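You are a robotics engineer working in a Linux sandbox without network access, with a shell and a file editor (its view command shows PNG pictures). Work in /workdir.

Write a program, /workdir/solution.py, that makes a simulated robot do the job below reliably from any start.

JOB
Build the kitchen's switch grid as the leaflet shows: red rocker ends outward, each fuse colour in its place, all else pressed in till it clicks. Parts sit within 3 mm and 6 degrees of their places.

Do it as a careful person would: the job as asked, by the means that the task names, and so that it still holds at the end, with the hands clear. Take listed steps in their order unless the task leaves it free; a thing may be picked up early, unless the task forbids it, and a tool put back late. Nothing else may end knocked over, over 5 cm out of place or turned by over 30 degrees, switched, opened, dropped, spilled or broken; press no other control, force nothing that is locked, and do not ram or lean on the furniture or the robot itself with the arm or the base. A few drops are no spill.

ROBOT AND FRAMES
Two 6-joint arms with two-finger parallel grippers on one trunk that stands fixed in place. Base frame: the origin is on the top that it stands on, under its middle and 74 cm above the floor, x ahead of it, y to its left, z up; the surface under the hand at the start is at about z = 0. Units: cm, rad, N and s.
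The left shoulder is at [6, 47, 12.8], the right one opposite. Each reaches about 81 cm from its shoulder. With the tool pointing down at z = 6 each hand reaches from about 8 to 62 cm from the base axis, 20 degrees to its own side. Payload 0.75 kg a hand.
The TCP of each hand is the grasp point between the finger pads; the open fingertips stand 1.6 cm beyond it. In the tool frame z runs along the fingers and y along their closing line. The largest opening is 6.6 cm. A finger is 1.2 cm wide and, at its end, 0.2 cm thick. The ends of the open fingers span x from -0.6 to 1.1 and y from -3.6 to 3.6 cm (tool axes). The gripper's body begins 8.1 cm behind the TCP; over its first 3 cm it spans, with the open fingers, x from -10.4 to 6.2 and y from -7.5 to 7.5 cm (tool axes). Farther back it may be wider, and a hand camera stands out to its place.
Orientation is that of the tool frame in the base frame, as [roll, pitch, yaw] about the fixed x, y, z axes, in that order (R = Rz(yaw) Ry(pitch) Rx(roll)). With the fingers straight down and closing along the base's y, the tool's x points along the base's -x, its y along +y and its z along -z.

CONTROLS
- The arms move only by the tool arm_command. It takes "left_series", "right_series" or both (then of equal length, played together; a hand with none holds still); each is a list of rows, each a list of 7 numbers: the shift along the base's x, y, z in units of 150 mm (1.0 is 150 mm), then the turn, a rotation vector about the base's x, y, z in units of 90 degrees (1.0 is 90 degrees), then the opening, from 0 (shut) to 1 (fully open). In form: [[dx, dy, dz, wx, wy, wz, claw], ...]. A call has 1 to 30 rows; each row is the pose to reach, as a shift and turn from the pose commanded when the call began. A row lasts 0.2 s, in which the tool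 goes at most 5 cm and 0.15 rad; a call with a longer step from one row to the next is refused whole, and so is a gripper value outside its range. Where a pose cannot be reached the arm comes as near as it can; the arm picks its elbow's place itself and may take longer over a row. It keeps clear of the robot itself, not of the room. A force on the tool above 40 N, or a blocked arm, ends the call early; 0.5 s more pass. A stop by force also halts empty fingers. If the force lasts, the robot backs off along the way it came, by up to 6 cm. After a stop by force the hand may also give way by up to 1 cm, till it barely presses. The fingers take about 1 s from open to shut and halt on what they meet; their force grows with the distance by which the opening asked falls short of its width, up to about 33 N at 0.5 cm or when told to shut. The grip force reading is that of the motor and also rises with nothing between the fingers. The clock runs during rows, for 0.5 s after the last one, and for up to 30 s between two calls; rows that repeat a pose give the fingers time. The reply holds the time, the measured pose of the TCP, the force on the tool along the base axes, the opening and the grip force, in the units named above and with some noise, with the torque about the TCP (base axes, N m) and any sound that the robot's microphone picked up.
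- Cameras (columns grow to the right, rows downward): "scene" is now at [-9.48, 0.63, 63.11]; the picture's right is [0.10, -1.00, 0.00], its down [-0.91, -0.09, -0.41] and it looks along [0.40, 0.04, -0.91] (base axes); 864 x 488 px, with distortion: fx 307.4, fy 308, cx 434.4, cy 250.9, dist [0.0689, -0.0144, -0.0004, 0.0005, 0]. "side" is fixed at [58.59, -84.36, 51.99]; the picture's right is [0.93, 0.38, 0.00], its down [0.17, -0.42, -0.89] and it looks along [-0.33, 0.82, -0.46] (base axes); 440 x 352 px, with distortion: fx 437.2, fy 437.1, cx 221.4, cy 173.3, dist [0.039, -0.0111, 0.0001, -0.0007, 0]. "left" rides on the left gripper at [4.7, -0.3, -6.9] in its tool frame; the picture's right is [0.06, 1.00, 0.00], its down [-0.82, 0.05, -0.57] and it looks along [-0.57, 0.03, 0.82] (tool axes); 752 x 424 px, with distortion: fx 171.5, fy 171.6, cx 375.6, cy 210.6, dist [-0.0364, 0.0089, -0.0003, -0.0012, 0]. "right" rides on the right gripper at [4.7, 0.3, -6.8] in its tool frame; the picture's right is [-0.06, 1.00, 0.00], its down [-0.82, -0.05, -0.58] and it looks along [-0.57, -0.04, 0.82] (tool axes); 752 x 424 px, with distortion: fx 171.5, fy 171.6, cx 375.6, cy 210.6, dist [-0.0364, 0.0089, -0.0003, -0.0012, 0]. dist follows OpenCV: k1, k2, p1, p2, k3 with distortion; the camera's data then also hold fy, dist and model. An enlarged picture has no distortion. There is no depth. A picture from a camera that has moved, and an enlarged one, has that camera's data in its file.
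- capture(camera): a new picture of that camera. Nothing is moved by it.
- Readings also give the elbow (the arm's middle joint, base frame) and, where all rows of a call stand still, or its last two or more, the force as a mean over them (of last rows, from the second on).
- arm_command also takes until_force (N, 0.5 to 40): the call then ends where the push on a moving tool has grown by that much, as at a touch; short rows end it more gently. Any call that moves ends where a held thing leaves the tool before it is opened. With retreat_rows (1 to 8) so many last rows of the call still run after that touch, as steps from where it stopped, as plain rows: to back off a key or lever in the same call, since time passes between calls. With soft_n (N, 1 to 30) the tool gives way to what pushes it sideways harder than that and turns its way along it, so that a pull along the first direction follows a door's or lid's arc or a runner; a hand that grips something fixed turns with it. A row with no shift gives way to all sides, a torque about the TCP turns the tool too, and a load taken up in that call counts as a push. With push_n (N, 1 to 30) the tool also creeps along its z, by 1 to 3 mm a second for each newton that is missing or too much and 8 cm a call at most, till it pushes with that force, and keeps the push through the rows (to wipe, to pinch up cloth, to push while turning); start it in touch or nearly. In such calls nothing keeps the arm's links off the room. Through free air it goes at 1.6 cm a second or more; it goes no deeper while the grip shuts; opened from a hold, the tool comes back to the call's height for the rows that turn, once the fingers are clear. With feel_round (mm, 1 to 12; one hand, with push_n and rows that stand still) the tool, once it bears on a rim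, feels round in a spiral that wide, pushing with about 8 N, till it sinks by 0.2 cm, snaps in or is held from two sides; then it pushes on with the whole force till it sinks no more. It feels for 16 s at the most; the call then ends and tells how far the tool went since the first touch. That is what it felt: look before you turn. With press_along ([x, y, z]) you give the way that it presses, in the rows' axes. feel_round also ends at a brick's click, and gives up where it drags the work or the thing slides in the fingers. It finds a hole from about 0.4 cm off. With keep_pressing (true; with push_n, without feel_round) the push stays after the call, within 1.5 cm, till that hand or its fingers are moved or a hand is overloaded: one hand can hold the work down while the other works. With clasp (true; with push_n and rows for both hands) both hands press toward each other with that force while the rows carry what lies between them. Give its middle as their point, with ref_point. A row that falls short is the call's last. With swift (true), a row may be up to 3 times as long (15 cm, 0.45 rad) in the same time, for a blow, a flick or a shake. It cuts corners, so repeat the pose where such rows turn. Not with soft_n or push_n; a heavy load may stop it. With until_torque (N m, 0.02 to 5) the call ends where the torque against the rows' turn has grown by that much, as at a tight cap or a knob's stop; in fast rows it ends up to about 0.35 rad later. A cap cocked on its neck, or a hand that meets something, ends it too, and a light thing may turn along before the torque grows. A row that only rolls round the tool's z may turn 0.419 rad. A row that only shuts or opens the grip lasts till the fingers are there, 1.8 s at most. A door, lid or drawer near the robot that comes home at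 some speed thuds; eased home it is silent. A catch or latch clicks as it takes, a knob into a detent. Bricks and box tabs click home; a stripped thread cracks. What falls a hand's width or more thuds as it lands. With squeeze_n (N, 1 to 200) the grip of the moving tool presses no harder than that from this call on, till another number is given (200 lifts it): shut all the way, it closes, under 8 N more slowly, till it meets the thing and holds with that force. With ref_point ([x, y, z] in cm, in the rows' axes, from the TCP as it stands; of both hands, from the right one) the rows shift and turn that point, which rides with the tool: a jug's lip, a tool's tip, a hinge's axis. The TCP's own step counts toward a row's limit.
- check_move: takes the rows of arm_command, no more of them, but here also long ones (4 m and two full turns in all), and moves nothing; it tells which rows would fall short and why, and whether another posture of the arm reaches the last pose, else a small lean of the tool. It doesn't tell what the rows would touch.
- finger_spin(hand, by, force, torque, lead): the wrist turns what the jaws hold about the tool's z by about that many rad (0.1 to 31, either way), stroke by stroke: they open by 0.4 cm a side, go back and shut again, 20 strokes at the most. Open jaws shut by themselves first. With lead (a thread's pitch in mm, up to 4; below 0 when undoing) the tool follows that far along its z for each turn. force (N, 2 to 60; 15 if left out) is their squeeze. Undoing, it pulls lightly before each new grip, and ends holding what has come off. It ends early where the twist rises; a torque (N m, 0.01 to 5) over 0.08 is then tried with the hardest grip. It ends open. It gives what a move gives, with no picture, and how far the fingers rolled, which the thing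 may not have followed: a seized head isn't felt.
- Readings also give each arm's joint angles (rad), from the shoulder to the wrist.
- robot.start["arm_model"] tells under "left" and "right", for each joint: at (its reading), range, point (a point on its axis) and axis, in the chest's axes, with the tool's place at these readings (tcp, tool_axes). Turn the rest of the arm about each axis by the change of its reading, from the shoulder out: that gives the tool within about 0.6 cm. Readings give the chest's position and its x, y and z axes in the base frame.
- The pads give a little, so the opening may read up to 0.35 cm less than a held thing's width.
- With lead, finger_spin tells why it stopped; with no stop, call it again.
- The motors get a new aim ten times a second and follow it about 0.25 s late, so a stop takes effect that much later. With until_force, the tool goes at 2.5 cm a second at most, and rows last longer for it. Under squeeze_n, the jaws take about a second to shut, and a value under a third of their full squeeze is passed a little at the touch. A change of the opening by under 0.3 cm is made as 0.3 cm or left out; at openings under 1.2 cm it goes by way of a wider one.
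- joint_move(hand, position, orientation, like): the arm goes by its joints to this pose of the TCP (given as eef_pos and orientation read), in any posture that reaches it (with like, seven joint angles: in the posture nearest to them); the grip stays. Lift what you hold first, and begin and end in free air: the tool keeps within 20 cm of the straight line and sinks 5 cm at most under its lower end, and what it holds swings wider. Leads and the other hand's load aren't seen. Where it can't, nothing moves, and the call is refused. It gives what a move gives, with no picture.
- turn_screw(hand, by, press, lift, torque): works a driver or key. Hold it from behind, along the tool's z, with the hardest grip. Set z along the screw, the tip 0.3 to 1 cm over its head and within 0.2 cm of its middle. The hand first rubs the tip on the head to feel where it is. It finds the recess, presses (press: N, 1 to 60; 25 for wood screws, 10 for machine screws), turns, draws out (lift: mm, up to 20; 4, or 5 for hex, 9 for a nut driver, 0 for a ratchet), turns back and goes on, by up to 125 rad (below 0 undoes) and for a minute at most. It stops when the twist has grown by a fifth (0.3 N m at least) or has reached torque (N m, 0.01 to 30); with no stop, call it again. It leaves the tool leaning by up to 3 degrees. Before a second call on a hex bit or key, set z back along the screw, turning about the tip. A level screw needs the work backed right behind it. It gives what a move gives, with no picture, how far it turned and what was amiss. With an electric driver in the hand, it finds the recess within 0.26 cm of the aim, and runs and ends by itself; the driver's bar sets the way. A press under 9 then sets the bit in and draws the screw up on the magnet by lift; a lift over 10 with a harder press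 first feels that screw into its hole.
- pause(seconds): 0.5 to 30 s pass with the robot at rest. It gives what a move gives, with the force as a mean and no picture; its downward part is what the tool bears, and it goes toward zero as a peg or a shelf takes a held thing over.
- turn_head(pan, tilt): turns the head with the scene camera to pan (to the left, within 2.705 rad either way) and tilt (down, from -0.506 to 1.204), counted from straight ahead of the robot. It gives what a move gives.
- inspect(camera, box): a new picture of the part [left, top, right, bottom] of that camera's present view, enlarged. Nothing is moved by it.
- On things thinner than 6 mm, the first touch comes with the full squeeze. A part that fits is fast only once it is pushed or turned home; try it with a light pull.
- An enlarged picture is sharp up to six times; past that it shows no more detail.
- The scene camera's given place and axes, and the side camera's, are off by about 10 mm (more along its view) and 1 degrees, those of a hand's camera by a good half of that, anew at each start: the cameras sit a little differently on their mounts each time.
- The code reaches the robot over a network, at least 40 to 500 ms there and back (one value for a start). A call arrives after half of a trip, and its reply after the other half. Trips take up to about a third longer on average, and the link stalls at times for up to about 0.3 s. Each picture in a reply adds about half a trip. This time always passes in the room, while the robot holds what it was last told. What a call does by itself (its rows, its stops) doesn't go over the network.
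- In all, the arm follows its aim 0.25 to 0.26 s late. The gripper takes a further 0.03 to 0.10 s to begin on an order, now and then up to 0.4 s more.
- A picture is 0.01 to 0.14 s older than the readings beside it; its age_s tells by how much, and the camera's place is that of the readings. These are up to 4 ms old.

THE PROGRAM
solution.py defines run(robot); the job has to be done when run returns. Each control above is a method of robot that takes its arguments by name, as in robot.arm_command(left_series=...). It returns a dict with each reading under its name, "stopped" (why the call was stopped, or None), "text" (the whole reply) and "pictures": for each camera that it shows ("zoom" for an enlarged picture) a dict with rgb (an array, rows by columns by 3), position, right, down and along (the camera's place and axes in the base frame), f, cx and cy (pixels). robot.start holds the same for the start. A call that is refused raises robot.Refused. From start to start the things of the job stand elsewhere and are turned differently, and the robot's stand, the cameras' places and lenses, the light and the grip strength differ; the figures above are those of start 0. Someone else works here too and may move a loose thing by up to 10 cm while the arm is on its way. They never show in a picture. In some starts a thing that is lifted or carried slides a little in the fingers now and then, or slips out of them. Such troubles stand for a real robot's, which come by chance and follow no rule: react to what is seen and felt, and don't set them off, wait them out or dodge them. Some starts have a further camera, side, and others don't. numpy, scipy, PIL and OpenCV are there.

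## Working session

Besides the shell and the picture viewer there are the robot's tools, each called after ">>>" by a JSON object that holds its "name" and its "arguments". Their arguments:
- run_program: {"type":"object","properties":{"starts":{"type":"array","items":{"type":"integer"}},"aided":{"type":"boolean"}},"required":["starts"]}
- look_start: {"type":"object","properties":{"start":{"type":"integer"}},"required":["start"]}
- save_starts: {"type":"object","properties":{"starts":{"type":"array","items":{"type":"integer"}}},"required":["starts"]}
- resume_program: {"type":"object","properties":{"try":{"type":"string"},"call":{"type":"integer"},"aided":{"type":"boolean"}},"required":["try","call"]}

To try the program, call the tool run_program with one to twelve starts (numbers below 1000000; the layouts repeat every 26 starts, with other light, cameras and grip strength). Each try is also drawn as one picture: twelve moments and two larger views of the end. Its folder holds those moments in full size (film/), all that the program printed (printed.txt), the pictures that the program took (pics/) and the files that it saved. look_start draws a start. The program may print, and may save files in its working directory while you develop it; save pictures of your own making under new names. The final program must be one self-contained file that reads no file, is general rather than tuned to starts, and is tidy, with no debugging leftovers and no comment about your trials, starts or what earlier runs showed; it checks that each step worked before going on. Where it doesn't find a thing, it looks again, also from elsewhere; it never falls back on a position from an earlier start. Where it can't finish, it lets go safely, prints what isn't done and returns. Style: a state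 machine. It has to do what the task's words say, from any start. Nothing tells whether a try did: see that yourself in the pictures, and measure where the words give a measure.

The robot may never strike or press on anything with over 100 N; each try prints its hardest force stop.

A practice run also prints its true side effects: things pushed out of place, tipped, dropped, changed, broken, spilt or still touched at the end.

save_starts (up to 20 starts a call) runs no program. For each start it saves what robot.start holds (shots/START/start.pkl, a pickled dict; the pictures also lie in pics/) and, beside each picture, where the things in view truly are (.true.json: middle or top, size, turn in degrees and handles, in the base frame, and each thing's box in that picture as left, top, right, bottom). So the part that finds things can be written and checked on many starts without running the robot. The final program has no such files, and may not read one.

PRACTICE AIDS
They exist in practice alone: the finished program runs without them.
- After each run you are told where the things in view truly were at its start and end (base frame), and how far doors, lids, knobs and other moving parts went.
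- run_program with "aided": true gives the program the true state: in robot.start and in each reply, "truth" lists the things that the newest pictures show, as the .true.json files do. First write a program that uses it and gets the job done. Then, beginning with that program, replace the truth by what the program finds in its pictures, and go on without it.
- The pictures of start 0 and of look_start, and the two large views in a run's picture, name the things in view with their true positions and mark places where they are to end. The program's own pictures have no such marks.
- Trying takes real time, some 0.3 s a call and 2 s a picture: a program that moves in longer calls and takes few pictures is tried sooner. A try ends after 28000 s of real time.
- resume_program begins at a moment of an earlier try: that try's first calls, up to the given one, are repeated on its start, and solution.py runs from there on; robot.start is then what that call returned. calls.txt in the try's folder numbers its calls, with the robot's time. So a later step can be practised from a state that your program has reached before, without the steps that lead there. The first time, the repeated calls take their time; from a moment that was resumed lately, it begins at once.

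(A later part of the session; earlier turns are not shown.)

```bash
cd /workdir; cat src/d_search.py; cat src/c_vision.py
```

```text
# ---------------------------------------------------------------- finding things in pictures

def square_grid(count, step):
    """Points (x, y) of a grid about the origin, as an array of rows and columns."""
    line = (np.arange(count) - (count - 1) / 2) * step
    return np.stack(np.meshgrid(line, line), -1)


def sight_axes(rays):
    """For each ray a rotation whose z runs along it."""
    side = unit(np.cross(rays, np.where(np.abs(rays[..., :1]) < 0.9, EX, EY)))
    return np.stack([side, np.cross(rays, side), rays], -1)


class Cover:
    """How a thing's colours agree with the pixels that it would cover in some views, apart from what the others hide."""

    def __init__(self, views, thing, others=(), count=40):
        step, samples = 2 * thing.shape.radius / count, []
        for view in views:
            eye = view.T[:3, 3]
            points = thing.middle + square_grid(count, step).reshape(-1, 2) @ sight_axes(unit(thing.middle - eye))[:, :2].T
            pixels, rays = view.pixels(points), unit(points - eye)
            (length, colour), (beyond, behind) = trace([thing], eye, rays)[:2], view.trace(others, rays)[:2]
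            samples.append((view.tones(view.colours(pixels[None])[0]), colour, behind, length < beyond, view.shows(pixels)))
        tones, colour, behind, in_front, shown = map(np.concatenate, zip(*samples))
        own, around = in_front & shown, ~in_front & np.isin(behind, (WOOD, UNKNOWN)) & shown
        self.colour, self.area = colour[own], own.sum() * step ** 2 / len(views)
        self.match = likeness(tones[own], self.colour)
        ground = np.max([likeness(tones, MAT), likeness(tones, WOOD) * np.where(behind == WOOD, 1, 0.4),
                         0.7 * likeness(tones, behind) * (behind != UNKNOWN)], 0)[own]
        self.gain = float((1.4 * self.match - 0.4 - 0.8 * ground).sum() * step ** 2 / len(views))
        self.spill = float(likeness(tones[around], thing.shape.colours[0]).sum() / (around.sum() + 50))

    def share(self, colour):
        return float(self.match[self.colour == colour].sum() / ((self.colour == colour).sum() + 1))


def find_level_thing(view, placed, height, yaws, middle, span):
    """Level poses within span of the middle where some shapes go best with the view's colours, the best first."""
    eye, step = view.T[:3, 3], 0.5
    top = height + placed[0][0].high[2]
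    count = int(2 * placed[0][0].radius / step) + 12
    around = square_grid(count + int(2 * span / step), step)
    pixels = view.pixels(np.dstack([around + middle, np.full(around.shape[:2], top)]))
    tones, shown = view.tones(view.colours(pixels)), view.shows(pixels)
    evidence = {colour: 2 * likeness(tones, colour) - 1 for colour in (SLATE, SILVER)}
    evidence[WOOD] = likeness(tones, WOOD) - likeness(tones, MAT)
    evidence[WHITE] = 2 * np.maximum(likeness(tones, WHITE), likeness(tones, GREY)) - 1
    rays = unit(np.c_[square_grid(count, step).reshape(-1, 2) + middle, np.full(count ** 2, top)] - eye)
    found = []
    for yaw in yaws:
        colours = trace([(shape, level(*middle, height, yaw) @ T) for shape, T in placed], eye, rays)[1].reshape(count, count)
        scores, area = 0, 0
        for colour in evidence.keys() & set(colours.ravel()):
            inside = (colours == colour).astype(np.float32)
            near = cv2.dilate(inside, np.ones((7, 7)))
            scores = scores + cv2.matchTemplate((evidence[colour] * shown).astype(np.float32), 2 * inside - near, cv2.TM_CCORR)
            area += near.sum()
        _, score, _, corner = cv2.minMaxLoc(scores)
        found.append((score / area, level(*(middle + np.array(corner) * step - span), height, yaw)))
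    return [T for _, T in sorted(found, key=lambda entry: -entry[0])]


class Templates:
    """Small pictures of a part from all sides, for a first guess at its pose."""

    SIDE = 22

    def __init__(self, shape, colours):
        self.shape, self.step = shape, (2 * shape.radius + 0.3) / self.SIDE
        count = 3 * self.SIDE
        grid = square_grid(count, self.step / 3).reshape(-1, 2)
        heights = 1 - (np.arange(180) + 0.5) / 90
        angles = np.arange(180) * np.pi * (3 - 5 ** 0.5)
        sights = np.c_[np.sqrt(1 - heights ** 2)[:, None] * np.c_[np.cos(angles), np.sin(angles)], heights]
        pictures, turns = [], []
        for axes in sight_axes(sights[sights[:, 0] > 0]):
            eye = shape.middle - 35 * axes[:, 2]
            colour = trace([(shape, np.eye(4))], eye, unit(35 * axes[:, 2] + grid @ axes[:, :2].T))[1].reshape(count, count)
            layers = np.dstack([colour == c for c in colours] + [colour != UNKNOWN]).astype(np.float32)
            for angle in np.arange(0, 360, 15):
                spin = cv2.getRotationMatrix2D(((count - 1) / 2, (count - 1) / 2), float(-angle), 1)
                pictures.append(cv2.resize(cv2.warpAffine(layers, spin, (count, count)), (self.SIDE, self.SIDE),
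                                           interpolation=cv2.INTER_AREA).ravel())
                turns.append(rot(EZ * np.radians(angle)) @ axes.T)
        self.pictures, self.turns = np.array(pictures), np.array(turns)

    def guesses(self, view, layers, points, ups, most, each):
        """For the best few of the points: the likeliest poses of a part whose middle lies there, first
        in any turn and then in the stances that have one of the ups upward."""
        axes = sight_axes(unit(points - view.T[:3, 3]))
        grid = square_grid(self.SIDE, self.step).reshape(-1, 2)
        pixels = view.pixels(points[:, None] + grid @ axes[:, :, :2].transpose(0, 2, 1)).astype(np.float32)
        patches = cv2.remap(layers, pixels, None, cv2.INTER_LINEAR).reshape(len(points), -1)
        scores = patches @ self.pictures.T * self.step ** 2
        groups = []
        while len(groups) < most and scores.max() > 0.05 * self.shape.radius ** 2:
            apart = np.linalg.norm(points - points[scores.max(1).argmax()], axis=1)
            near = np.flatnonzero(apart < 0.3 * self.shape.radius)
            best, where = scores[near].max(0), near[scores[near].argmax(0)]
            turns = axes[where] @ self.turns
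            found = poses(points[where] - turns @ self.shape.middle, turns)
            standing = [k for up in ups for k in self.unlike(np.where(turns[:, 2] @ up > 0.96, best, -np.inf), 2)
                        if best[k] > best.max() - 0.25 * self.shape.radius ** 2]
            groups.append((found[self.unlike(best, each)], found[standing]))
            scores[apart < 0.8 * self.shape.radius] = -np.inf
        return groups

    def unlike(self, scores, count):
        """The numbers of the best pictures that differ clearly in their turn."""
        scores, numbers = scores.copy(), []
        while len(numbers) < count and scores.max() > -np.inf:
            numbers.append(scores.argmax())
            for alike in (self.turns[numbers[-1]], self.turns[numbers[-1]] * (-1, -1, 1)):
                scores[(self.turns * alike).sum((1, 2)) > 1 + 2 * np.cos(0.5)] = -np.inf
        return numbers


FAMILIES = {'module': (WHITE, GREY), 'grommet': (BLACK,), **{kind: (colour, METAL) for kind, colour in FUSES.items()}}


def stances(x_lean, y_lean):
    """What is upward in a part's frame as it stands on its foot, its head or one of its sides."""
    sides = [rot(axis * way * np.radians(angle)) @ EZ for axis, angle in ((EY, x_lean), (EX, y_lean)) for way in (-1, 1)]
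    return np.array([EZ, -EZ, *sides])


UPS = {'module': stances(86, 88), 'grommet': stances(90, 62), **dict.fromkeys(FUSES, stances(86, 86))}
FREE, ON_TABLE = (1, 1, 1, 0.3, 0.3, 0.3), (0.8, 0.8, 0.02, 0.006, 0.006, 0.3)
KINS = (('grommet',), ('frame',), ('switch', 'holder'), tuple(FUSES), ('plate',))


def kin_of(kind):
    """The kinds that can be taken for this one."""
    return next(kinds for kinds in KINS if kind in kinds)


def family_of(kind):
    return 'module' if kind in ('switch', 'holder') else kind


@functools.lru_cache(maxsize=None)
def templates(family):
    if family in FUSES and family != 'red fuse':
        return templates('red fuse')
    return Templates(SHAPES['holder' if family == 'module' else family], FAMILIES[family])


class Sighting(Thing):
    """A small part fitted to some views, with a score for how much of them it explains."""

    def __init__(self, views, kind, T, others, reach=0.5, spread=FREE):
        shape, self.eye = SHAPES[kind], views[0].T[:3, 3]
        scale = views[0].f / np.linalg.norm(apply(T, shape.middle) - self.eye)
        first = int(np.clip(reach * scale, 3, 22))
        self.fit = Fit(views, [(shape, T)], T, others, (first, (first + 2) // 2, (first + 8) // 4, 2), spread, 260)
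        super().__init__(kind, self.fit.T)
        self.cover, self.spread = Cover(views, self, others), spread
        self.score = self.cover.gain + self.cover.area * (0.8 * self.fit.support + 0.1 * (spread is ON_TABLE) * (1 + (kind in FUSES)))
        self.quality = self.score / max(self.cover.area, 0.6 * shape.radius ** 2)
        self.plausible = self.quality > 0.55 and self.fit.support > 0.2 and self.cover.spill < 0.1 + 0.7 * self.fit.support * self.quality


def finest(sightings):
    return max(sightings, key=lambda sighting: sighting.score)


def rested(thing, eye, relief):
    """The thing's pose, slid along the line of sight till it touches what is under it."""
    sight = unit(thing.middle - eye)
    shifts = np.arange(-5, 5, 0.025)[:, None] * sight
    points = apply(thing.T, thing.shape.corners) + shifts[:, None]
    free = np.flatnonzero((points[..., 2] >= relief.at(points, -0.4)).all(1))
    return shifted(thing.T, shifts[free[-1] if len(free) else 0])


def toppled(kind, T):
    """The turn of a part in the stance nearest to a pose."""
    ups = UPS[family_of(kind)]
    up = T[:3, :3] @ ups[(ups @ T[2, :3]).argmax()]
    return rot(unit(np.cross(up, EZ)) * np.arccos(min(up[2], 1))) @ T[:3, :3]


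def standing(views, kind, T, others, relief):
    """The sighting of a part in the stance nearest to a pose, as a list that is empty if it cannot stand there."""
    shape, R, eye = SHAPES[kind], toppled(kind, T), views[0].T[:3, 3]
    T = pose(apply(T, shape.middle) - R @ shape.middle, R)
    for reach in (0.5, 0.25):
        sighting = Sighting(views, kind, rested(Thing(kind, T), eye, relief), others, reach, ON_TABLE)
        T = sighting.T
        if abs(rested(sighting, eye, relief)[2, 3] - T[2, 3]) < 0.15:
            borne = relief.at(sighting.middle, 0.4) > apply(T, shape.corners)[:, 2].min() - 0.15
            return [sighting] if borne else []
    return []


def best_sighting(views, kinds, free, stood, others, relief):
    """The best fit of a part of one of some kinds, from guesses at its pose: in any turn, and in its stances."""
    kind = kinds[-1]
    best = finest(Sighting(views, kind, T, others) for T in free)
    if kind != 'grommet' and best.quality > 0.25:
        best = finest([best, *(s for T in [best.T, *stood] for s in standing(views, kind, T, others, relief))])
    if kind != 'grommet' and best.quality > 0.5 and best.spread is FREE:
        about_middle = [pose(best.shape.middle) @ turn(axis, angle) @ pose(-best.shape.middle)
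                        for axis, angle in ((EZ, -1), (EZ, -0.5), (EZ, 0.5), (EZ, 1), (EX, -0.3), (EX, 0.3), (EY, -0.3), (EY, 0.3))]
        best = finest([best, *(Sighting(views, kind, best.T @ T, others) for T in about_middle)])
    if family_of(kind) == 'module' and best.quality > 0.5:
        best = variants(views, kinds, best, others)[0]
    return best


def variants(views, kinds, sighting, others):
    """The part as each of some kinds, and as a switch either way round, the likeliest first."""
    found = [Sighting(views, kind, sighting.T @ T, others, 0.25, sighting.spread) for kind in kinds
             for T in [np.eye(4), HALF_TURN][:1 + (kind == 'switch')]]
    for variant in found:
        if variant.kind not in FUSES:
            variant.score += 2 * variant.cover.share(RED) + variant.cover.share(HOLE)
    return sorted(found, key=lambda s: -s.score)


def identified(views, kinds, sighting, others, known):
    """The sighting as the kind that the views clearly show, or else as the thing that it was known for."""
    found = variants(views, kinds, sighting, others)
    close = [s for s in found if s.score > found[0].score - max(0.5, 0.06 * found[0].score)]
    best = max(close, key=lambda s: (s.kind == known.kind, s.T[:3, 1] @ known.T[:3, 1]))
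    best.sure = len(close) == 1 or (known.sure and best.kind == known.kind)
    print('    variants', [(s.kind, round(float(s.score), 2)) for s in found])  # dev
    return best


def find_parts(view, kinds, points, others, relief, most=6, each=5, thorough=False):
    """Sightings of small parts whose middles lie at about some of the points; if thorough, also in front of the others."""
    eye = view.T[:3, 3]
    scale = view.f / np.median(np.linalg.norm(points - eye, axis=1))
    pixels = view.pixels(points)
    points, pixels = points[view.shows(pixels)], pixels[view.shows(pixels)].astype(int)
    if not len(points):
        return []
    tones = view.tones(view.image)
    ground = np.maximum(likeness(tones, MAT), likeness(tones, WOOD))
    expected = view.expected(others)
    explained = (expected != MAT) * (likeness(tones, expected) if thorough else np.float32(1))
    free = 1 - cv2.dilate(explained, None)
    sightings = []
    for family in dict.fromkeys(map(family_of, kinds)):
        layers = np.dstack([1.4 * likeness(tones, colour) for colour in FAMILIES[family]] + [-0.4 - 0.8 * ground]) * free[..., None]
        width = int(scale * (2.2 if family == 'module' else 1.3))
        filled = layers[..., :-1].max(2) if family == 'module' else layers[..., 0]
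        likely = cv2.blur(filled * (1 - ground), (width, width)) - 1.2 * cv2.blur(filled * (1 - ground), (5 * width, 5 * width))
        likely = likely[pixels[:, 1], pixels[:, 0]]
        chosen = np.argsort(-likely)[:min(700, (likely > (0.45 if family == 'module' else 0.3)).sum())]
        if not len(chosen):
            continue
        layers = cv2.GaussianBlur(layers, (0, 0), 0.35 * scale * templates(family).step)
        members = [kind for kind in kinds if family_of(kind) == family]
        for loose, stood in templates(family).guesses(view, layers, points[chosen], UPS[family], most, each):
            sightings.append(best_sighting([view], members, loose, stood, others, relief))
    return sightings


# ---------------------------------------------------------------- pictures

# For each colour, as logarithms: red and blue against green, their spreads, darkest, lightest and usual brightness
# against the mat.
PALETTE = np.array([
    (-0.16, -0.18, 0.045, 0.05, -1.2, 0.3, 0.0),    # MAT
    (0.13, -0.25, 0.055, 0.075, -1.0, 0.45, 0.0),   # WOOD
    (0.0, -0.01, 0.035, 0.05, -0.15, 1.0, 0.45),    # WHITE
    (-0.02, 0.04, 0.045, 0.06, -0.85, 0.2, -0.1),   # GREY
    (0.0, 0.0, 0.035, 0.05, -0.5, 0.6, 0.25),       # SILVER
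    (-0.01, 0.03, 0.05, 0.08, -2.0, -0.45, -0.7),   # SLATE
    (0.02, -0.03, 0.06, 0.085, -3.0, -0.65, -1.0),  # BLACK
    (1.15, -0.1, 0.3, 0.15, -2.0, -0.3, -0.8),      # RED
    (0.305, -0.31, 0.055, 0.115, -1.5, -0.2, -0.5), # BROWN
    (0.25, -0.85, 0.13, 0.3, -0.9, 0.4, 0.0),       # GOLD
    (0.05, -0.08, 0.15, 0.2, -3.0, -0.2, -1.0),     # HOLE
    (0.03, -0.03, 0.12, 0.12, -1.0, 0.7, 0.0),      # METAL
    (0.0, -0.02, 0.07, 0.1, -3.0, -0.3, -0.9),      # FINGER
    (0.0, -0.01, 0.06, 0.085, -1.6, 1.0, -0.55),    # SHADED white
    (0.0, 0.0, 9.0, 9.0, -9.0, 9.0, 0.0),           # UNKNOWN
], np.float32)
NEUTRAL_OVER_MAT = np.array([0.165, 0.0, 0.19])


def colour_cast(rgb):
    """The factors that make white neutral, found from the green mat; None where too little of it shows."""
    logs = np.log(cv2.GaussianBlur(rgb, (0, 0), 1.5)[::2, ::2].reshape(-1, 3) + 4.0)
    tones = logs - logs[:, 1:2]
    mat = (tones[:, 0] + tones[:, 2] < -0.25) & (tones[:, 0] < 0.04) & (logs[:, 1] > 3.9) & (logs[:, 1] < 5.2)
    return np.exp(-np.median(tones[mat], 0) - NEUTRAL_OVER_MAT) if mat.mean() > 0.02 else None


def likeness(tones, colour):
    """How well tones (brightness, red, blue in the last axis) go with a colour or an array of colours: 0 to 1."""
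    red, blue, red_spread, blue_spread, darkest, lightest, _ = np.moveaxis(PALETTE[colour], -1, 0)
    light = tones[..., 0]
    outside = np.maximum(np.maximum(darkest - light, light - lightest), 0) / np.float32(0.15)
    miss = ((tones[..., 1] - red) / red_spread) ** 2 + ((tones[..., 2] - blue) / blue_spread) ** 2 + outside ** 2
    return 1 / (1 + (miss / 4) ** 2)


class View:
    """An undistorted picture, its colours set against the mat's, and the pose of its camera.

    white is the colour in which white things are expected, and riders are what moves with the camera, in its frame."""

    def __init__(self, picture, T, cast):
        self.T, self.f, self.centre = T, picture['f'], np.array([picture['cx'], picture['cy']])
        self.rgb, self.white, self.riders = picture['rgb'], WHITE, []
        self.size = np.array(self.rgb.shape[1::-1])
        smooth = cv2.GaussianBlur(self.rgb.astype(np.float32), (0, 0), 0.8)
        balanced = smooth * cast.astype(np.float32)
        burnt = np.clip((smooth.max(2, keepdims=True) - 235) / 15, 0, 1) * (smooth.min(2, keepdims=True) > 205)
        balanced += burnt * (balanced[..., 1:2] - balanced)
        sample = self.tones(balanced[::6, ::6] / 130).reshape(-1, 3) * (0, 1, 1)
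        ground = np.maximum(likeness(sample, MAT), likeness(sample, WOOD)) > 0.7
        green = balanced[::6, ::6, 1].ravel()
        brightness = np.percentile(green[ground], 65) if ground.mean() > 0.05 else 130.0
        self.image = balanced / np.float32(np.clip(brightness, 70, 200))

    @staticmethod
    def tones(colours):
        logs = np.log(colours + np.float32(0.05))
        green = logs[..., 1]
        return np.stack([green - np.float32(0.05), logs[..., 0] - green, logs[..., 2] - green], -1)

    def pixels(self, points):
        seen = apply(inv(self.T), points)
        return self.f * seen[..., :2] / np.maximum(seen[..., 2:], 0.5) + self.centre

    def rays(self, pixels):
        flat = (np.asarray(pixels) - self.centre) / self.f
        return unit(np.concatenate([flat, np.ones_like(flat[..., :1])], -1) @ self.T[:3, :3].T)

    def shows(self, pixels, margin=3):
        return ((pixels > margin) & (pixels < self.size - 1 - margin)).all(-1)

    def trace(self, placed, rays):
        return trace([*placed, *((shape, self.T @ T) for shape, T in self.riders)], self.T[:3, 3], rays)

    def expected(self, placed):
        """For each pixel the colour that some shapes give it, the mat's where they leave it free or are of wood."""
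        pixels = np.dstack(np.meshgrid(*(np.arange(1, n, 3) for n in self.size)))
        _, colour, normal, _ = self.trace(placed, self.rays(pixels.reshape(-1, 2)))
        colour[(colour == WHITE) & (normal[:, 2] < 0.5)] = SHADED
        colour[np.isin(colour, (WOOD, UNKNOWN))] = MAT
        return cv2.resize(colour.reshape(pixels.shape[:2]).astype(np.uint8), self.size.tolist(), interpolation=cv2.INTER_NEAREST)

    def colours(self, pixels):
        """The colours at a two-dimensional array of pixels."""
        return cv2.remap(self.image, pixels.astype(np.float32), None, cv2.INTER_LINEAR, borderMode=cv2.BORDER_REPLICATE)


def trace(placed, eye, rays):
    """What rays meet among (shape, pose) pairs: length, colour, face normal and the pair's index (-1 for none)."""
    length, colour = np.full(len(rays), np.inf), np.full(len(rays), UNKNOWN)
    normal, index = np.tile(EZ, (len(rays), 1)), np.full(len(rays), -1)
    for k, (shape, T) in enumerate(placed):
        towards = apply(T, shape.middle) - eye
        near = np.flatnonzero(towards @ towards - np.maximum(rays @ towards, 0) ** 2 < shape.radius ** 2)
        if len(near):
            reach, face = shape.cast(apply(inv(T), eye), rays[near] @ T[:3, :3])
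            first = reach < length[near]
            near, face = near[first], face[first]
            length[near], colour[near] = reach[first], shape.colours[shape.solid_of[face]]
            normal[near], index[near] = shape.normals[face] @ T[:3, :3].T, k
    return length, colour, normal, index


class Outline:
    """The edges of some shapes that a view should show, with the colours to be expected on both sides."""

    def __init__(self, view, placed, others=(), most=900):
        self.view, eye = view, view.T[:3, 3]
        rows = []
        for shape, T in placed:
            points, along, n1, n2 = shape.edges
            sight = apply(inv(T), eye) - points
            front1, front2 = (sight * n1).sum(1) > 0, (sight * n2).sum(1) > 0
            keep = (front1 != front2) | (front1 & ((n1 * n2).sum(1) < 0.85))
            rows.append(np.c_[apply(T, points[keep]), along[keep] @ T[:3, :3].T])
        rows = np.vstack(rows)
        rows = rows[view.shows(view.pixels(rows[:, :3]), 5) & ((rows[:, :3] - eye) @ view.T[:3, 2] > 1)]
        if len(rows) > most:
            rows = rows[np.linspace(0, len(rows) - 1, most).astype(int)]
        points, along = rows[:, :3], rows[:, 3:]
        pixels, across = self.project(points, along)
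        rays = view.rays(np.vstack([pixels - 1.8 * across, pixels, pixels + 1.8 * across]))
        length, colour, normal, _ = (np.array(np.split(a, 3)) for a in view.trace([*placed, *others], rays))
        colour[colour == WHITE] = view.white
        distance = np.linalg.norm(points - eye, axis=1)
        light = PALETTE[colour, 6] + 0.35 * (normal[..., 2] - 1)
        light += np.where((colour == UNKNOWN) & np.isin(colour[::-1], (GREY, BROWN, RED)), np.nan, 0)
        bent = (normal[0] * normal[2]).sum(1) < 0.85
        distinct = (colour[0] != colour[2]) | bent | (np.abs(np.minimum(length[0], 1e4) - np.minimum(length[2], 1e4)) > 0.5)
        keep = (length[1] > distance - 0.12) & (length.min(0) > distance - 1.0) & distinct & (colour[::2] != FINGER).any(0)
        self.points, self.along, self.sides = points[keep], along[keep], colour[::2, keep]
        self.step = np.nan_to_num(light[2] - light[0])[keep]

    def project(self, points, along):
        pixels = self.view.pixels(points)
        tangent = unit(self.view.pixels(points + 0.01 * along) - pixels)
        return pixels, tangent[:, ::-1] * (-1, 1)

    def search(self, motion, reach):
        """For each edge point after the motion: the best pixel within reach across the edge, and its worth."""
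        view = self.view
        pixels, across = self.project(apply(motion, self.points), self.along @ motion[:3, :3].T)
        steps = np.arange(-reach - 2, reach + 3)
        line = pixels[:, None] + steps[:, None] * across[:, None]
        aside = across[:, None, ::-1] * (-1.2, 1.2)
        colours = (view.colours(line) + view.colours(line + aside) + view.colours(line - aside)) / 3
        tones = view.tones(colours)
        before, after = tones[:, :-4], tones[:, 4:]
        left, right = self.sides[0][:, None], self.sides[1][:, None]
        fitting = (0.12 + 0.88 * likeness(before, left)) * (0.12 + 0.88 * likeness(after, right))
        fitting *= 1 - 0.6 * np.where(left == UNKNOWN, likeness(before, right), (right == UNKNOWN) * likeness(after, left))
        fitting *= np.where((after[..., 0] - before[..., 0]) * self.step[:, None] * (np.abs(self.step[:, None]) > 0.2) < 0, 0.25, 1)
        slope = np.linalg.norm(colours[:, 2:] - colours[:, :-2], axis=2)
        peak = (slope[:, 1:-1] >= slope[:, :-2]) & (slope[:, 1:-1] > slope[:, 2:])
        contrast = slope[:, 1:-1] / (colours[:, 2:-2, 1] + 0.3)
        worth = peak * fitting * contrast ** 2 / (contrast ** 2 + 0.06 ** 2)
        best = (worth * np.exp(-(steps[2:-2] / (1.3 * reach)) ** 2)).argmax(1)
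        rows = np.arange(len(best))
        a, b, c = (slope[rows, best + k] for k in range(3))
        shift = steps[2:-2][best] + np.clip(0.5 * (a - c) / np.minimum(a - 2 * b + c, -1e-6), -1, 1)
        return pixels + shift[:, None] * across, across, worth[rows, best]

    def planes(self, motion, reach):
        """For each edge point: the plane through the eye in which its edge was found, the eye, the way it looks, and the worth."""
        view, (found, across, worth) = self.view, self.search(motion, reach)
        right, down, ahead, eye = view.T[:3].T
        normals = view.f * across @ np.array([right, down]) - ((found - view.centre) * across).sum(1)[:, None] * ahead
        return normals, np.tile(eye, (len(worth), 1)), np.tile(ahead, (len(worth), 1)), worth


class Fit:
    """Shapes moved as one body till their edges lie on those of some views.

    T is the body's pose, information its weight as a nudge, and support the share of edges that were found.
    spread is what is known beforehand: six standard deviations or a 6 x 6 information matrix."""

    def __init__(self, views, placed, T, others=(), reaches=(10, 6, 3, 2), spread=(2, 2, 2, 0.3, 0.3, 0.3), most=900):
        prior = np.diag(1 / np.square(spread)) if np.ndim(spread) == 1 else spread
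        self.T, self.information, self.support, self.count = T, np.zeros((6, 6)), 0.0, 0
        for stage, reach in enumerate(reaches):
            if stage % 2 == 0:
                drawn = self.T
                outlines = [Outline(view, [(shape, drawn @ inv(T) @ own) for shape, own in placed], others, most) for view in views]
                outlines = [outline for outline in outlines if len(outline.points) >= 8]
                if not outlines:
                    return
                edge = np.vstack([outline.points for outline in outlines])
            normals, eyes, aheads, worth = map(np.concatenate, zip(*(outline.planes(self.T @ inv(drawn), reach) for outline in outlines)))
            for tolerance in np.maximum(reach / np.array([1.2, 2.0, 3.0]), 0.7):
                points = apply(self.T @ inv(drawn), edge)
                gradient = normals / np.maximum(((points - eyes) * aheads).sum(1), 0.5)[:, None]
                miss = -(gradient * (points - eyes)).sum(1)
                J = np.c_[gradient, np.cross(points - self.T[:3, 3], gradient)]
                weight = worth / (1 + (miss / tolerance) ** 2) ** 2 / max(1.0, tolerance) ** 2 / 4
                self.information = J.T @ (J * weight[:, None])
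                pull = J.T @ (weight * miss) + prior @ offset(T, self.T)
                self.T = nudged(self.T, np.linalg.solve(self.information + prior, pull))
        self.count = len(worth)
        self.support = float((worth * np.exp(-0.5 * miss ** 2)).mean())
```

```bash
cd /workdir; cat src/f_arm.py; cat src/b_things.py; cat dev/chaos.py dev/full.py
```

```text
# ---------------------------------------------------------------- one arm with its camera

SHORT = 'out of reach'


class Trouble(Exception):
    """A step did not work out."""


def camera_pose(picture):
    axes = np.array([picture['right'], picture['down'], picture['along']]).T
    return pose(picture['position'], Rotation.from_matrix(axes).as_matrix())


def enlarge(robot, camera, whole, direction, f):
    """An enlarged picture of about this focal length, centred on a direction in the camera's axes."""
    size = np.array(whole['rgb'].shape[1::-1])
    half = size / 2 * min(whole['f'] / f, 1)
    middle = np.clip(whole['f'] * direction[:2] / max(direction[2], 0.1) + (whole['cx'], whole['cy']), half, size - half)
    return robot.inspect(camera=camera, box=[int(v) for v in (*(middle - half), *(middle + half))])['pictures']['zoom']


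class Calibration:
    """A Kalman filter from joint readings to the true pose of the finger tips.

    It holds the joints' offsets, their yield under the hand's weight, their play, and nudges of base and tip."""

    TIP = pose((0.35, 0, 1.6))
    SPREAD = np.array([[0.02, 0.015, 0.015, 0.04, 0.04, 0.04], [1e-4, 0.006, 0.006, 0.012, 0.012, 1e-4],
                       [0.002, 0.002, 0.002, 0.004, 0.004, 0.004], [1.5, 1.5, 0.2, 0.003, 0.003, 0.003],
                       [0.25, 0.1, 0.15, 0.012, 0.012, 0.012]])
    NOISE = np.array([0.02, 0.02, 0.02, 0.0015, 0.0015, 0.0015])

    def __init__(self, chain):
        self.chain = chain
        self.values = np.zeros((5, 6))
        self.covariance = np.diag(self.SPREAD.ravel() ** 2)

    def offsets(self, q):
        return self.values[0] + self.values[1] * self.chain.levers(q) + self.values[2]

    def tip(self, q):
        return nudged(np.eye(4), self.values[3]) @ self.chain.tool(q + self.offsets(q)) @ nudged(self.TIP, self.values[4])

    def rough_angles(self, tips):
        tools = inv(nudged(np.eye(4), self.values[3])) @ tips @ inv(nudged(self.TIP, self.values[4]))
        return self.chain.angles(tools) - self.values[0]

    def angles(self, tip):
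        q = self.rough_angles(tip)
        return q + self.values[0] - self.offsets(q)

    def travelled(self, angle):
        """What was learnt about the play fades as the joints turn."""
        kept = np.ones((5, 6))
        kept[2] = np.exp(-0.05 - angle / 0.6)
        self.values *= kept
        kept = kept.ravel()
        self.covariance = self.covariance * np.outer(kept, kept) + np.diag((1 - kept ** 2) * self.SPREAD.ravel() ** 2)
        self.covariance[[18, 19], [18, 19]] += angle * 0.015 ** 2

    def slopes(self, q, point):
        tip = self.tip(q)
        J = self.chain.jacobian(q + self.offsets(q), point - self.values[3, :3])
        base, hand = (np.block([[R, np.cross(R.T, point - origin).T], [np.zeros((3, 3)), R]])
                      for R, origin in ((np.eye(3), self.values[3, :3]), (tip[:3, :3], tip[:3, 3])))
        return np.hstack([J, J * self.chain.levers(q), J, base, hand])

    def doubt(self, q, point):
        H = self.slopes(q, point)
        return H @ self.covariance @ H.T

    def learn(self, q, mount, seen, information):
        """Takes in where a picture shows the camera to be."""
        information = information - information @ np.linalg.solve(information + np.diag(self.NOISE ** -2), information)
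        start = self.values.copy()
        for _ in range(2):
            H = self.slopes(q, seen[:3, 3])
            gain = self.covariance @ H.T @ np.linalg.solve(information @ H @ self.covariance @ H.T + np.eye(6), information)
            miss = offset(seen, self.tip(q) @ mount) + H @ (self.values - start).ravel()
            self.values = start + (gain @ miss).reshape(5, 6)
        self.covariance = self.covariance - gain @ H @ self.covariance
        self.covariance = (self.covariance + self.covariance.T) / 2


class Arm:
    """Moves the finger tips to poses in the world, allowing for the sag, friction and softness of the joints."""

    SAG = np.array([0, -0.007, -0.002, 0, -0.002, 0])
    SAG_BY_LEVER = np.array([0, 0.007, 0.0045, 0.016, 0.026, 0])
    FRICTION = np.array([0.005, 0.0088, 0.0078, 0.0026, 0.002, 0.0045])
    STIFFNESS = np.array([6500, 18500, 19000, 5000, 4500, 900])    # N cm per rad
    FULL_OPENING = 6.68
    FAST, CALM, SLOW = (8.0, 0.28), (3.0, 0.09), (0.8, 0.04)       # cm and rad a row

    def __init__(self, robot, hand):
        self.robot, self.hand, self.side = robot, hand, 1 if hand == 'left' else -1
        self.chain = Chain(robot.start['arm_model'][hand], np.array(robot.start['chest position']))
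        self.calibration = Calibration(self.chain)
        self.read(robot.start)
        self.whole = robot.start['pictures'][hand]
        self.lens = inv(self.chain.tool(self.q)) @ camera_pose(self.whole)
        self.mount = inv(Calibration.TIP) @ self.lens
        self.cast = colour_cast(self.whole['rgb'])
        self.claw, self.held, self.clicked = 1.0, None, False
        self.forget_aim()

    @property
    def tip(self):
        return self.calibration.tip(self.q)

    def read(self, reply):
        R = Rotation.from_euler('xyz', reply[self.hand + '_orientation']).as_matrix()
        self.q = self.chain.angles(pose(reply[self.hand + '_eef_pos'], R))
        self.width, self.force = reply[self.hand + '_grip_width'], np.array(reply[self.hand + '_ft_force'])

    def sag(self, q):
        return self.SAG + self.SAG_BY_LEVER * self.chain.levers(q)

    def yielding(self, q, force):
        return self.chain.jacobian(q, apply(self.chain.tool(q), Calibration.TIP[:3, 3]))[:3].T @ force / self.STIFFNESS

    def forget_aim(self):
        """The commanded pose is not reported, so it is estimated: here anew, and after each free move better."""
        self.aim = self.q + self.sag(self.q) + self.yielding(self.q, -self.force)
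        self.aim_variance = np.full(6, 0.02 ** 2)

    def observe_aim(self, before):
        step = self.q - before
        lag = self.aim - self.q - self.sag(self.q)
        moved = np.abs(step) > 0.004
        miss = lag - np.where(moved, self.FRICTION * np.sign(step), np.clip(lag, -1.2 * self.FRICTION, 1.2 * self.FRICTION))
        self.aim_variance += (0.002 * min(np.abs(step).max(), 1.5)) ** 2 + 1e-7
        gain = np.where(moved | (miss != 0), self.aim_variance / (self.aim_variance + 0.003 ** 2), 0)
        self.aim = self.aim - gain * miss
        self.aim_variance *= 1 - gain

    def can_reach(self, tips, margin=0.0):
        """Which tip poses keep the joints off their limits, the elbow bent, the wrist out of line and the arm off the mast."""
        q = self.calibration.rough_angles(tips)
        inside = (q > self.chain.limits[:, 0] + 0.08 + margin) & (q < self.chain.limits[:, 1] - 0.08 - margin)
        wrist, mast = (point - self.chain.shoulder[:2] for point in (backed(tips, self.chain.hand + 1.6)[..., :2, 3], MAST.middle[:2]))
        nearest = wrist * np.clip(wrist @ mast / (wrist * wrist).sum(-1), 0, 1)[..., None]
        clear = np.linalg.norm(nearest - mast, axis=-1) > 12 + 20 * margin
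        return inside.all(-1) & (q[..., 2] > 0.25 + 2 * margin) & (q[..., 4] > 0.35 + margin) & (np.abs(q[..., 5]) < 2.9 - margin) & clear

    def stretch(self, a, b, pace):
        """Tool poses, one a row, from one set of joint angles to another; on a short way the tool keeps to a straight line."""
        start, end = self.chain.tool(a), self.chain.tool(b)
        distance, angle = gap(start, end)
        for count in itertools.count(max(1, int(distance / pace[0]), int(np.abs(b - a).max() / 0.3))):
            shares = np.arange(count + 1) / count
            shares = shares * shares * (3 - 2 * shares) if pace == self.FAST else shares
            if distance < 22 and angle < (0.1 if pace == self.FAST else 0.5):
                way = [nudged(start, share * offset(end, start)) for share in shares]
            else:
                way = [self.chain.tool(a + share * (b - a)) for share in shares]
            if (np.array([gap(u, v) for u, v in zip(way, way[1:])]) < 1.45 * np.array(pace)).all():
                return way[1:]

    def move(self, *steps, pace=CALM, force=None, touching=False, hold=0):
        """Goes through steps, each a pose of the tips or an opening in cm; force is the push meant at the poses."""
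        rows, aim, q, before = [], self.aim, self.q, self.q
        for step in steps:
            if np.ndim(step):
                goal = self.calibration.angles(step)
                target = goal + self.sag(goal) + self.FRICTION * np.tanh((goal - q) / 0.003)
                target += 0 if force is None else self.yielding(goal, force)
                target = np.where((np.abs(goal - q) < 0.0015) & (np.abs(target - aim) < self.FRICTION), aim, target)
                rows += [(T, self.claw) for T in self.stretch(aim, target, pace)]
                aim, q = target, goal
            else:
                self.claw = min(step / self.FULL_OPENING, 1.0)
                rows.append((self.chain.tool(aim), self.claw))
        rows += rows[-1:] * (hold + (pace == self.FAST))
        try:
            self.play(rows, pace == self.FAST)
        finally:
            self.calibration.travelled(np.abs(self.q - before).max())
        if force is None and not touching:
            self.observe_aim(before)

    def correct(self, goal):
        """Goes to a pose again after friction has left the tips off it."""
        self.aim_variance += 0.004 ** 2
        self.move(goal)

    def settle(self, goal, tolerance):
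        self.move(goal)
        for _ in range(2):
            if gap(self.tip, goal)[0] > tolerance:
                self.correct(goal)

    def command(self, series, **options):
        """Plays rows, listens for a part that clicks in or pops out, and tells what hindered the move, if anything."""
        reply = self.robot.arm_command(**{self.hand + '_series': series}, **options)
        self.read(reply)
        sounds = str(reply.get('heard'))
        self.clicked = (self.clicked or 'snap' in sounds or 'click' in sounds) and 'pop' not in sounds
        if options.get('feel_round') or any(word in reply['text'] for word in ('heard', 'short', 'stopped')): print('   TEXT', ' | '.join(l for l in reply['text'].split('\n') if not l.startswith(('left', 'right', 'chest', 'head', 'time')))[:300])  # dev
        return reply['stopped'] or (SHORT if SHORT in reply['text'] else None)

    def play(self, rows, swift):
        while rows:
            start = self.chain.tool(self.aim)
            steps = [offset(T, start) for T, _ in rows[:30]]
            count = next((k for k, step in enumerate(steps) if np.linalg.norm(step[3:]) > 3.05), len(steps))
            count = next((k for k in range(1, count) if np.linalg.norm(steps[k][3:] - steps[k - 1][3:]) > 1), count)
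            hindrance = self.command([[*(step[:3] / 15).tolist(), *(step[3:] / (np.pi / 2)).tolist(), float(claw)]
                                    for step, (_, claw) in zip(steps[:count], rows)], swift=swift)
            self.aim, rows = self.chain.angles(rows[count - 1][0]), rows[count:]
            if hindrance and (hindrance != SHORT or gap(self.chain.tool(self.q), self.chain.tool(self.aim))[0] > 2.0):
                self.forget_aim()
                raise Trouble(f'the {self.hand} arm was hindered: {hindrance}')
            if hindrance:
                self.aim_variance += 0.02 ** 2

    def feel_round(self, reach_mm, push):
        """Rubs what is held round on a rim till it sinks in."""
        self.command([[0, 0, 0, 0, 0, 0, float(self.claw)]] * 2, feel_round=reach_mm, push_n=push, press_along=[0, 0, -1])
        self.forget_aim()

    def look(self, point=(0, 0, 3), zoom=2.0):
        """A view from the hand's camera, centred on a point in the tip frame."""
        picture = enlarge(self.robot, self.hand, self.whole, apply(inv(self.mount), point), zoom * self.whole['f'])
        self.q = self.chain.angles(camera_pose(picture) @ inv(self.lens))
        if self.cast is None:
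            self.cast = colour_cast(picture['rgb'])
        view = View(picture, self.tip @ self.mount, np.ones(3) if self.cast is None else self.cast)
        view.q = self.q
        return view

    def in_view(self):
        """The fingers and what they hold, as (shape, pose) pairs in the camera's frame."""
        placed = [(fingers_shape(round(self.width, 2)), np.eye(4)), *([self.held] if self.held else [])]
        return [(shape, inv(self.mount) @ T) for shape, T in placed]

    def find_fingers(self, views):
        """Measures how the camera sits on the hand, from the outline of the open fingers near their ends."""
        shape, spread = Shape(fingers_shape(round(self.width, 2)).solids, 0.06), (3, 3, 3, 0.01, 0.01, 0.012)
        shape.edges = [column[shape.edges[0][:, 2] > -3.6] for column in shape.edges]
        shifts = itertools.product(np.linspace(-1.6, 1.6, 4), np.linspace(-1.8, 1.8, 5), np.linspace(-2, 2, 5))
        starts, found = [pose(shift) for shift in shifts], []
        for view in views:
            view.T = self.mount
        for view in views:
            T = max((Fit([view], [(shape, T)], T, (), (20, 12, 6, 3), spread, 200) for T in starts), key=lambda fit: fit.support).T
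            found.append([Fit([other], [(shape, T)], T, (), (3, 2, 2), spread) for other in views])
            if np.mean([fit.support for fit in found[-1]]) > 0.55:
                break
        fits = max(found, key=lambda fits: sum(fit.support for fit in fits))
        step = np.median([offset(fit.T, np.eye(4)) for fit in fits], axis=0)
        print('fingers', self.hand, step.round(3), [round(float(np.mean([f.support for f in fs])), 2) for fs in found], np.ptp([f.T[:3, 3] for f in fits], axis=0).round(2))  # dev
        if np.mean([fit.support for fit in fits]) < 0.35:
            raise Trouble(f'the {self.hand} camera does not show its fingers')
        self.mount = inv(nudged(np.eye(4), step)) @ self.mount


# ---------------------------------------------------------------- the things of the job (cm)

MAT, WOOD, WHITE, GREY, SILVER, SLATE, BLACK, RED, BROWN, GOLD, HOLE, METAL, FINGER, SHADED, UNKNOWN = range(15)

COLUMNS = (-4.2, -1.4, 1.4, 4.2)     # x of the four ways in the housing's frame; the key corner is at +x, +y
ROW = 3.1                            # y of the switch row; the fuse row lies opposite
HOLES = (-3.4, 3.4)
FLOOR, POST_TOP, FRAME_TOP, RIM = 2.0, 5.6, 6.4, 6.7
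BEZEL_TOP = 1.17                     # over the underside of a module's flange
BOARD_TOP = 1.2


def housing_shape():
    inside = 14.1
    solids = [prism(centred(18, 18), 0, 1.6, WOOD), prism(centred(inside, inside), 1.6, FLOOR, WHITE)]
    solids += pierced(14.6, -7.3, 7.3, [([0], 0, inside, inside)], 1.6, RIM, WHITE)
    solids += [prism(centred(1.4, 1.4, x, y), FLOOR, POST_TOP, WHITE) for x in (-6.35, 6.35) for y in (-6.35, 6.35)]
    solids += [prism(circle(1.96, x), FLOOR - 0.01, FLOOR + 0.005, HOLE) for x in HOLES]
    solids.append(prism([(7.05, 5.95), (7.05, 7.05), (5.95, 7.05)], POST_TOP, FRAME_TOP, GOLD))
    return Shape(solids, 0.4)


def frame_shape():
    solids = pierced(13.9, -6.95, 6.95, [(COLUMNS, y, 2.3, 4.1) for y in (-ROW, ROW)], -0.8, 0, SLATE)
    solids[-1] = prism([(-6.95, 5.15), (6.95, 5.15), (6.95, 5.9), (5.9, 6.95), (-6.95, 6.95)], -0.8, 0, SLATE)
    stripe = prism([(6.6, 5.5), (6.75, 5.7), (5.7, 6.75), (5.5, 6.6)], 0, 0.01, GOLD)
    return Shape(solids + [stripe], 0.4)


def plate_shape():
    windows = [(COLUMNS, -ROW, 2.24, 2.7), (COLUMNS, ROW, 2.24, 3.52)]
    return Shape(pierced(14.8, -7.4, 7.4, windows, -0.55, 0, SILVER), 0.4)


def module_solids():
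    solids = [prism(centred(1.9, 3.7), -2.4, -2.17, GREY, centred(2.2, 4.0)), prism(centred(2.2, 4.0), -2.17, 0, GREY),
              prism(centred(2.5, 4.6), 0, 0.25, WHITE)]
    for side, y in itertools.product((-1, 1), (-1.01, 1.01)):
        place = pose((1.1 * side, y, -1.725), rot(EY * side * np.pi / 2))
        solids.append(prism(circle(0.52, n=8), 0, 0.01, GOLD).moved(place))
    return solids


def switch_shape():
    rocker = pose((0, 0, 1.407), rot(EX * 0.126))
    ends = [prism(rectangle(-0.75, 0.75, a, b), -0.4, 0, colour).moved(rocker)
            for a, b, colour in ((-1.135, 0.416, WHITE), (0.416, 1.135, RED))]
    return Shape(module_solids() + [prism(centred(2.1, 3.4), 0.25, BEZEL_TOP, WHITE)] + ends, 0.2)


def holder_shape():
    bezel = pierced(2.1, -1.275, 1.275, [([0], 0, 1.15, 1.7)], 0.25, BEZEL_TOP, WHITE)
    return Shape(module_solids() + bezel + [prism(centred(1.15, 1.7), 0.25, 0.5, HOLE)], 0.2)


def carrier_shape(colour):
    sideways = pose(R=np.array([EY, EZ, EX]).T)
    stem = [bar.moved(sideways) for bar in pierced(1.62, -2.35, 0, [([0], -1.1, 0.8, 2.15)], -0.51, 0.51, colour)]
    return Shape(stem + [prism(centred(0.65, 1.2), -2.6, -2.35, colour, centred(1.02, 1.62)),
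                         prism(centred(1.35, 1.94), 0, 0.95, colour), prism(circle(0.5, n=6), -2.1, -0.1, METAL)], 0.15)


def grommet_shape():
    return Shape([prism(circle(1.5), -0.6, -0.35, BLACK, circle(1.9)), prism(circle(1.9), -0.35, 0, BLACK),
                  prism(circle(2.6), 0, 0.8, BLACK), prism(circle(2.6), 0.8, 0.9, BLACK, circle(2.4))], 0.3)


def switch_board_shape():
    return Shape([prism(centred(23, 28), 0, BOARD_TOP, WOOD)], 0.5)


def fuse_board_shape():
    rack = pierced(20, -12.6, -9.8, [((-8.1, -2.7, 2.7, 8.1), -11.2, 1.16, 1.75)], BOARD_TOP, 2.4, WOOD)
    return Shape([prism(centred(23, 28), 0, BOARD_TOP, WOOD)] + rack, 0.5)


@functools.lru_cache(maxsize=64)
def fingers_shape(opening):
    """Two wedges in the tip frame: the tool's frame, moved to the middle between the finger ends."""
    solids = []
    for side in (-1, 1):
        root, tip = (rectangle(x0, x1, *sorted(side * (opening / 2 + y) for y in ys))
                     for x0, x1, *ys in ((-2.58, 1.57, 0.6, 2.81), (-0.5, 0.5, -0.01, 0.16)))
        solids.append(prism(root, -5.6, 0, FINGER, tip))
    return Shape(solids, 0.1)


FUSES = {'red fuse': RED, 'brown fuse': BROWN, 'black fuse': BLACK}
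SHAPES = {'housing': housing_shape(), 'frame': frame_shape(), 'plate': plate_shape(), 'grommet': grommet_shape(),
          'switch board': switch_board_shape(), 'fuse board': fuse_board_shape(), 'switch': switch_shape(),
          'holder': holder_shape(), **{kind: carrier_shape(colour) for kind, colour in FUSES.items()}}
ARM_BASE = Shape([prism(circle(21.5), 0, 6, FINGER), prism(circle(19.5), 6, 18, FINGER)])
MAST = Shape([prism(circle(9, 3), 0, 9, FINGER), prism(circle(7, 1), 9, 40, FINGER)])
STAND = Shape([prism(centred(12.5, 12.5), 0, 2.1, WOOD)])    # the rails under the frame and the plate
GLOOM = Shape([prism(centred(14, 14), 5.3, 5.4, SLATE)])     # the dark that shows through the seated frame's windows
HALF_TURN = turn(EZ, np.pi)


class Thing:
    """Something on the table: its kind and its pose.

    sure tells whether a close look has shown the kind, and looks from how many close views the pose comes.
    After failures to see or to grip it, it is not taken before two views agree on it."""

    def __init__(self, kind, T, sure=False):
        self.kind, self.T, self.sure = kind, T, sure
        self.looks = self.failures = 0

    @property
    def shape(self):
        return SHAPES[self.kind]

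    @property
    def middle(self):
        return apply(self.T, self.shape.middle)

    def __iter__(self):
        return iter((self.shape, self.T))


class Seat:
    """Where a part belongs in the housing's frame.

    depth is how far the part travels once it has entered, play how high it may stand before it is pressed home,
    and stages are the heights at which it is lined up on its way down."""

    def __init__(self, kind, position, depth, play, stages, ways=1):
        self.kind, self.depth, self.play, self.stages = kind, depth, play, (*stages, depth + 0.35)
        self.poses = np.array([level(*position, 2 * np.pi * k / ways) for k in range(ways)])
        self.filled = False

    def nearest(self, housing, T):
        """Of the poses that the part may have in this seat, the one that is turned most like T."""
        candidates = housing @ self.poses
        return candidates[(candidates[:, :3, :3] * T[:3, :3]).sum((1, 2)).argmax()]


def leaflet():
    """The steps of the job, each a list of seats."""
    fuses = ('brown fuse', 'red fuse', 'brown fuse', 'black fuse')
    return [[Seat('grommet', (x, 0, FLOOR), 0.6, 0.35, (6.2,), 24) for x in HOLES],
            [Seat('frame', (0, 0, FRAME_TOP), 1.1, 0.2, (3.4,))],
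            [Seat('switch', (x, ROW, FRAME_TOP), 2.4, 0.9, (4.4,)) for x in COLUMNS],
            [Seat('holder', (x, -ROW, FRAME_TOP), 2.4, 0.9, (4.4,), 2) for x in COLUMNS],
            [Seat(kind, (x, -ROW, FRAME_TOP + BEZEL_TOP), 2.6, 0.45, (4.4,), 2) for kind, x in zip(fuses, COLUMNS)],
            [Seat('plate', (0, 0, RIM + 0.55), 0.87, 0.5, (3.9, 2.3))]]
# practice only: lets parts fall over the housing, to exercise the recovery
import sys; sys.path.insert(0,'/workdir/dev')
from lib import *
import random
def run(robot):
    robot=DEV['robot']=Logged(robot); rnd=random.Random(int(1000*abs(robot.start['left_eef_pos'][0]))); done=collections.Counter()
    chance={'grommet':0.35,'frame':0.4,'switch':0.3,'holder':0.3,'plate':0.5}
    def wrap(name):
        f=getattr(Job,name)
        def g(job):
            arm=job.arm; kind=arm.held.kind; key=kind if kind in chance else 'fuse'
            if done[key]<(2 if key=='fuse' else 1) and job.visits[name]==1 and rnd.random()<chance.get(kind,0.4):
                done[key]+=1; r=rnd.choice((0.5,1.5,4.0)); shift=np.array([rnd.uniform(-r,r),rnd.uniform(-r,r),0]); up=rnd.uniform(1.5,4)+3*(kind=='grommet')
                print('  CHAOS drop',kind,shift.round(1),round(up,1)); tip=raised(arm.tip,up); arm.move(tip,shifted(tip,shift))
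                arm.move(min(arm.width+(0.9 if kind in World.LARGE else 1.5),6.6),hold=3); arm.move(raised(arm.tip,2.5))
                raise Trouble('dropped on purpose')
            return f(job)
        g.__name__=name; setattr(Job,name,g)
    wrap('insert'); wrap('lay_plate')
    dev_run(robot,tmax=1700)
import sys; sys.path.insert(0,'/workdir/dev')
from lib import *
def run(robot):
    robot=DEV['robot']=Logged(robot); dev_run(robot,tmax=1200)
```

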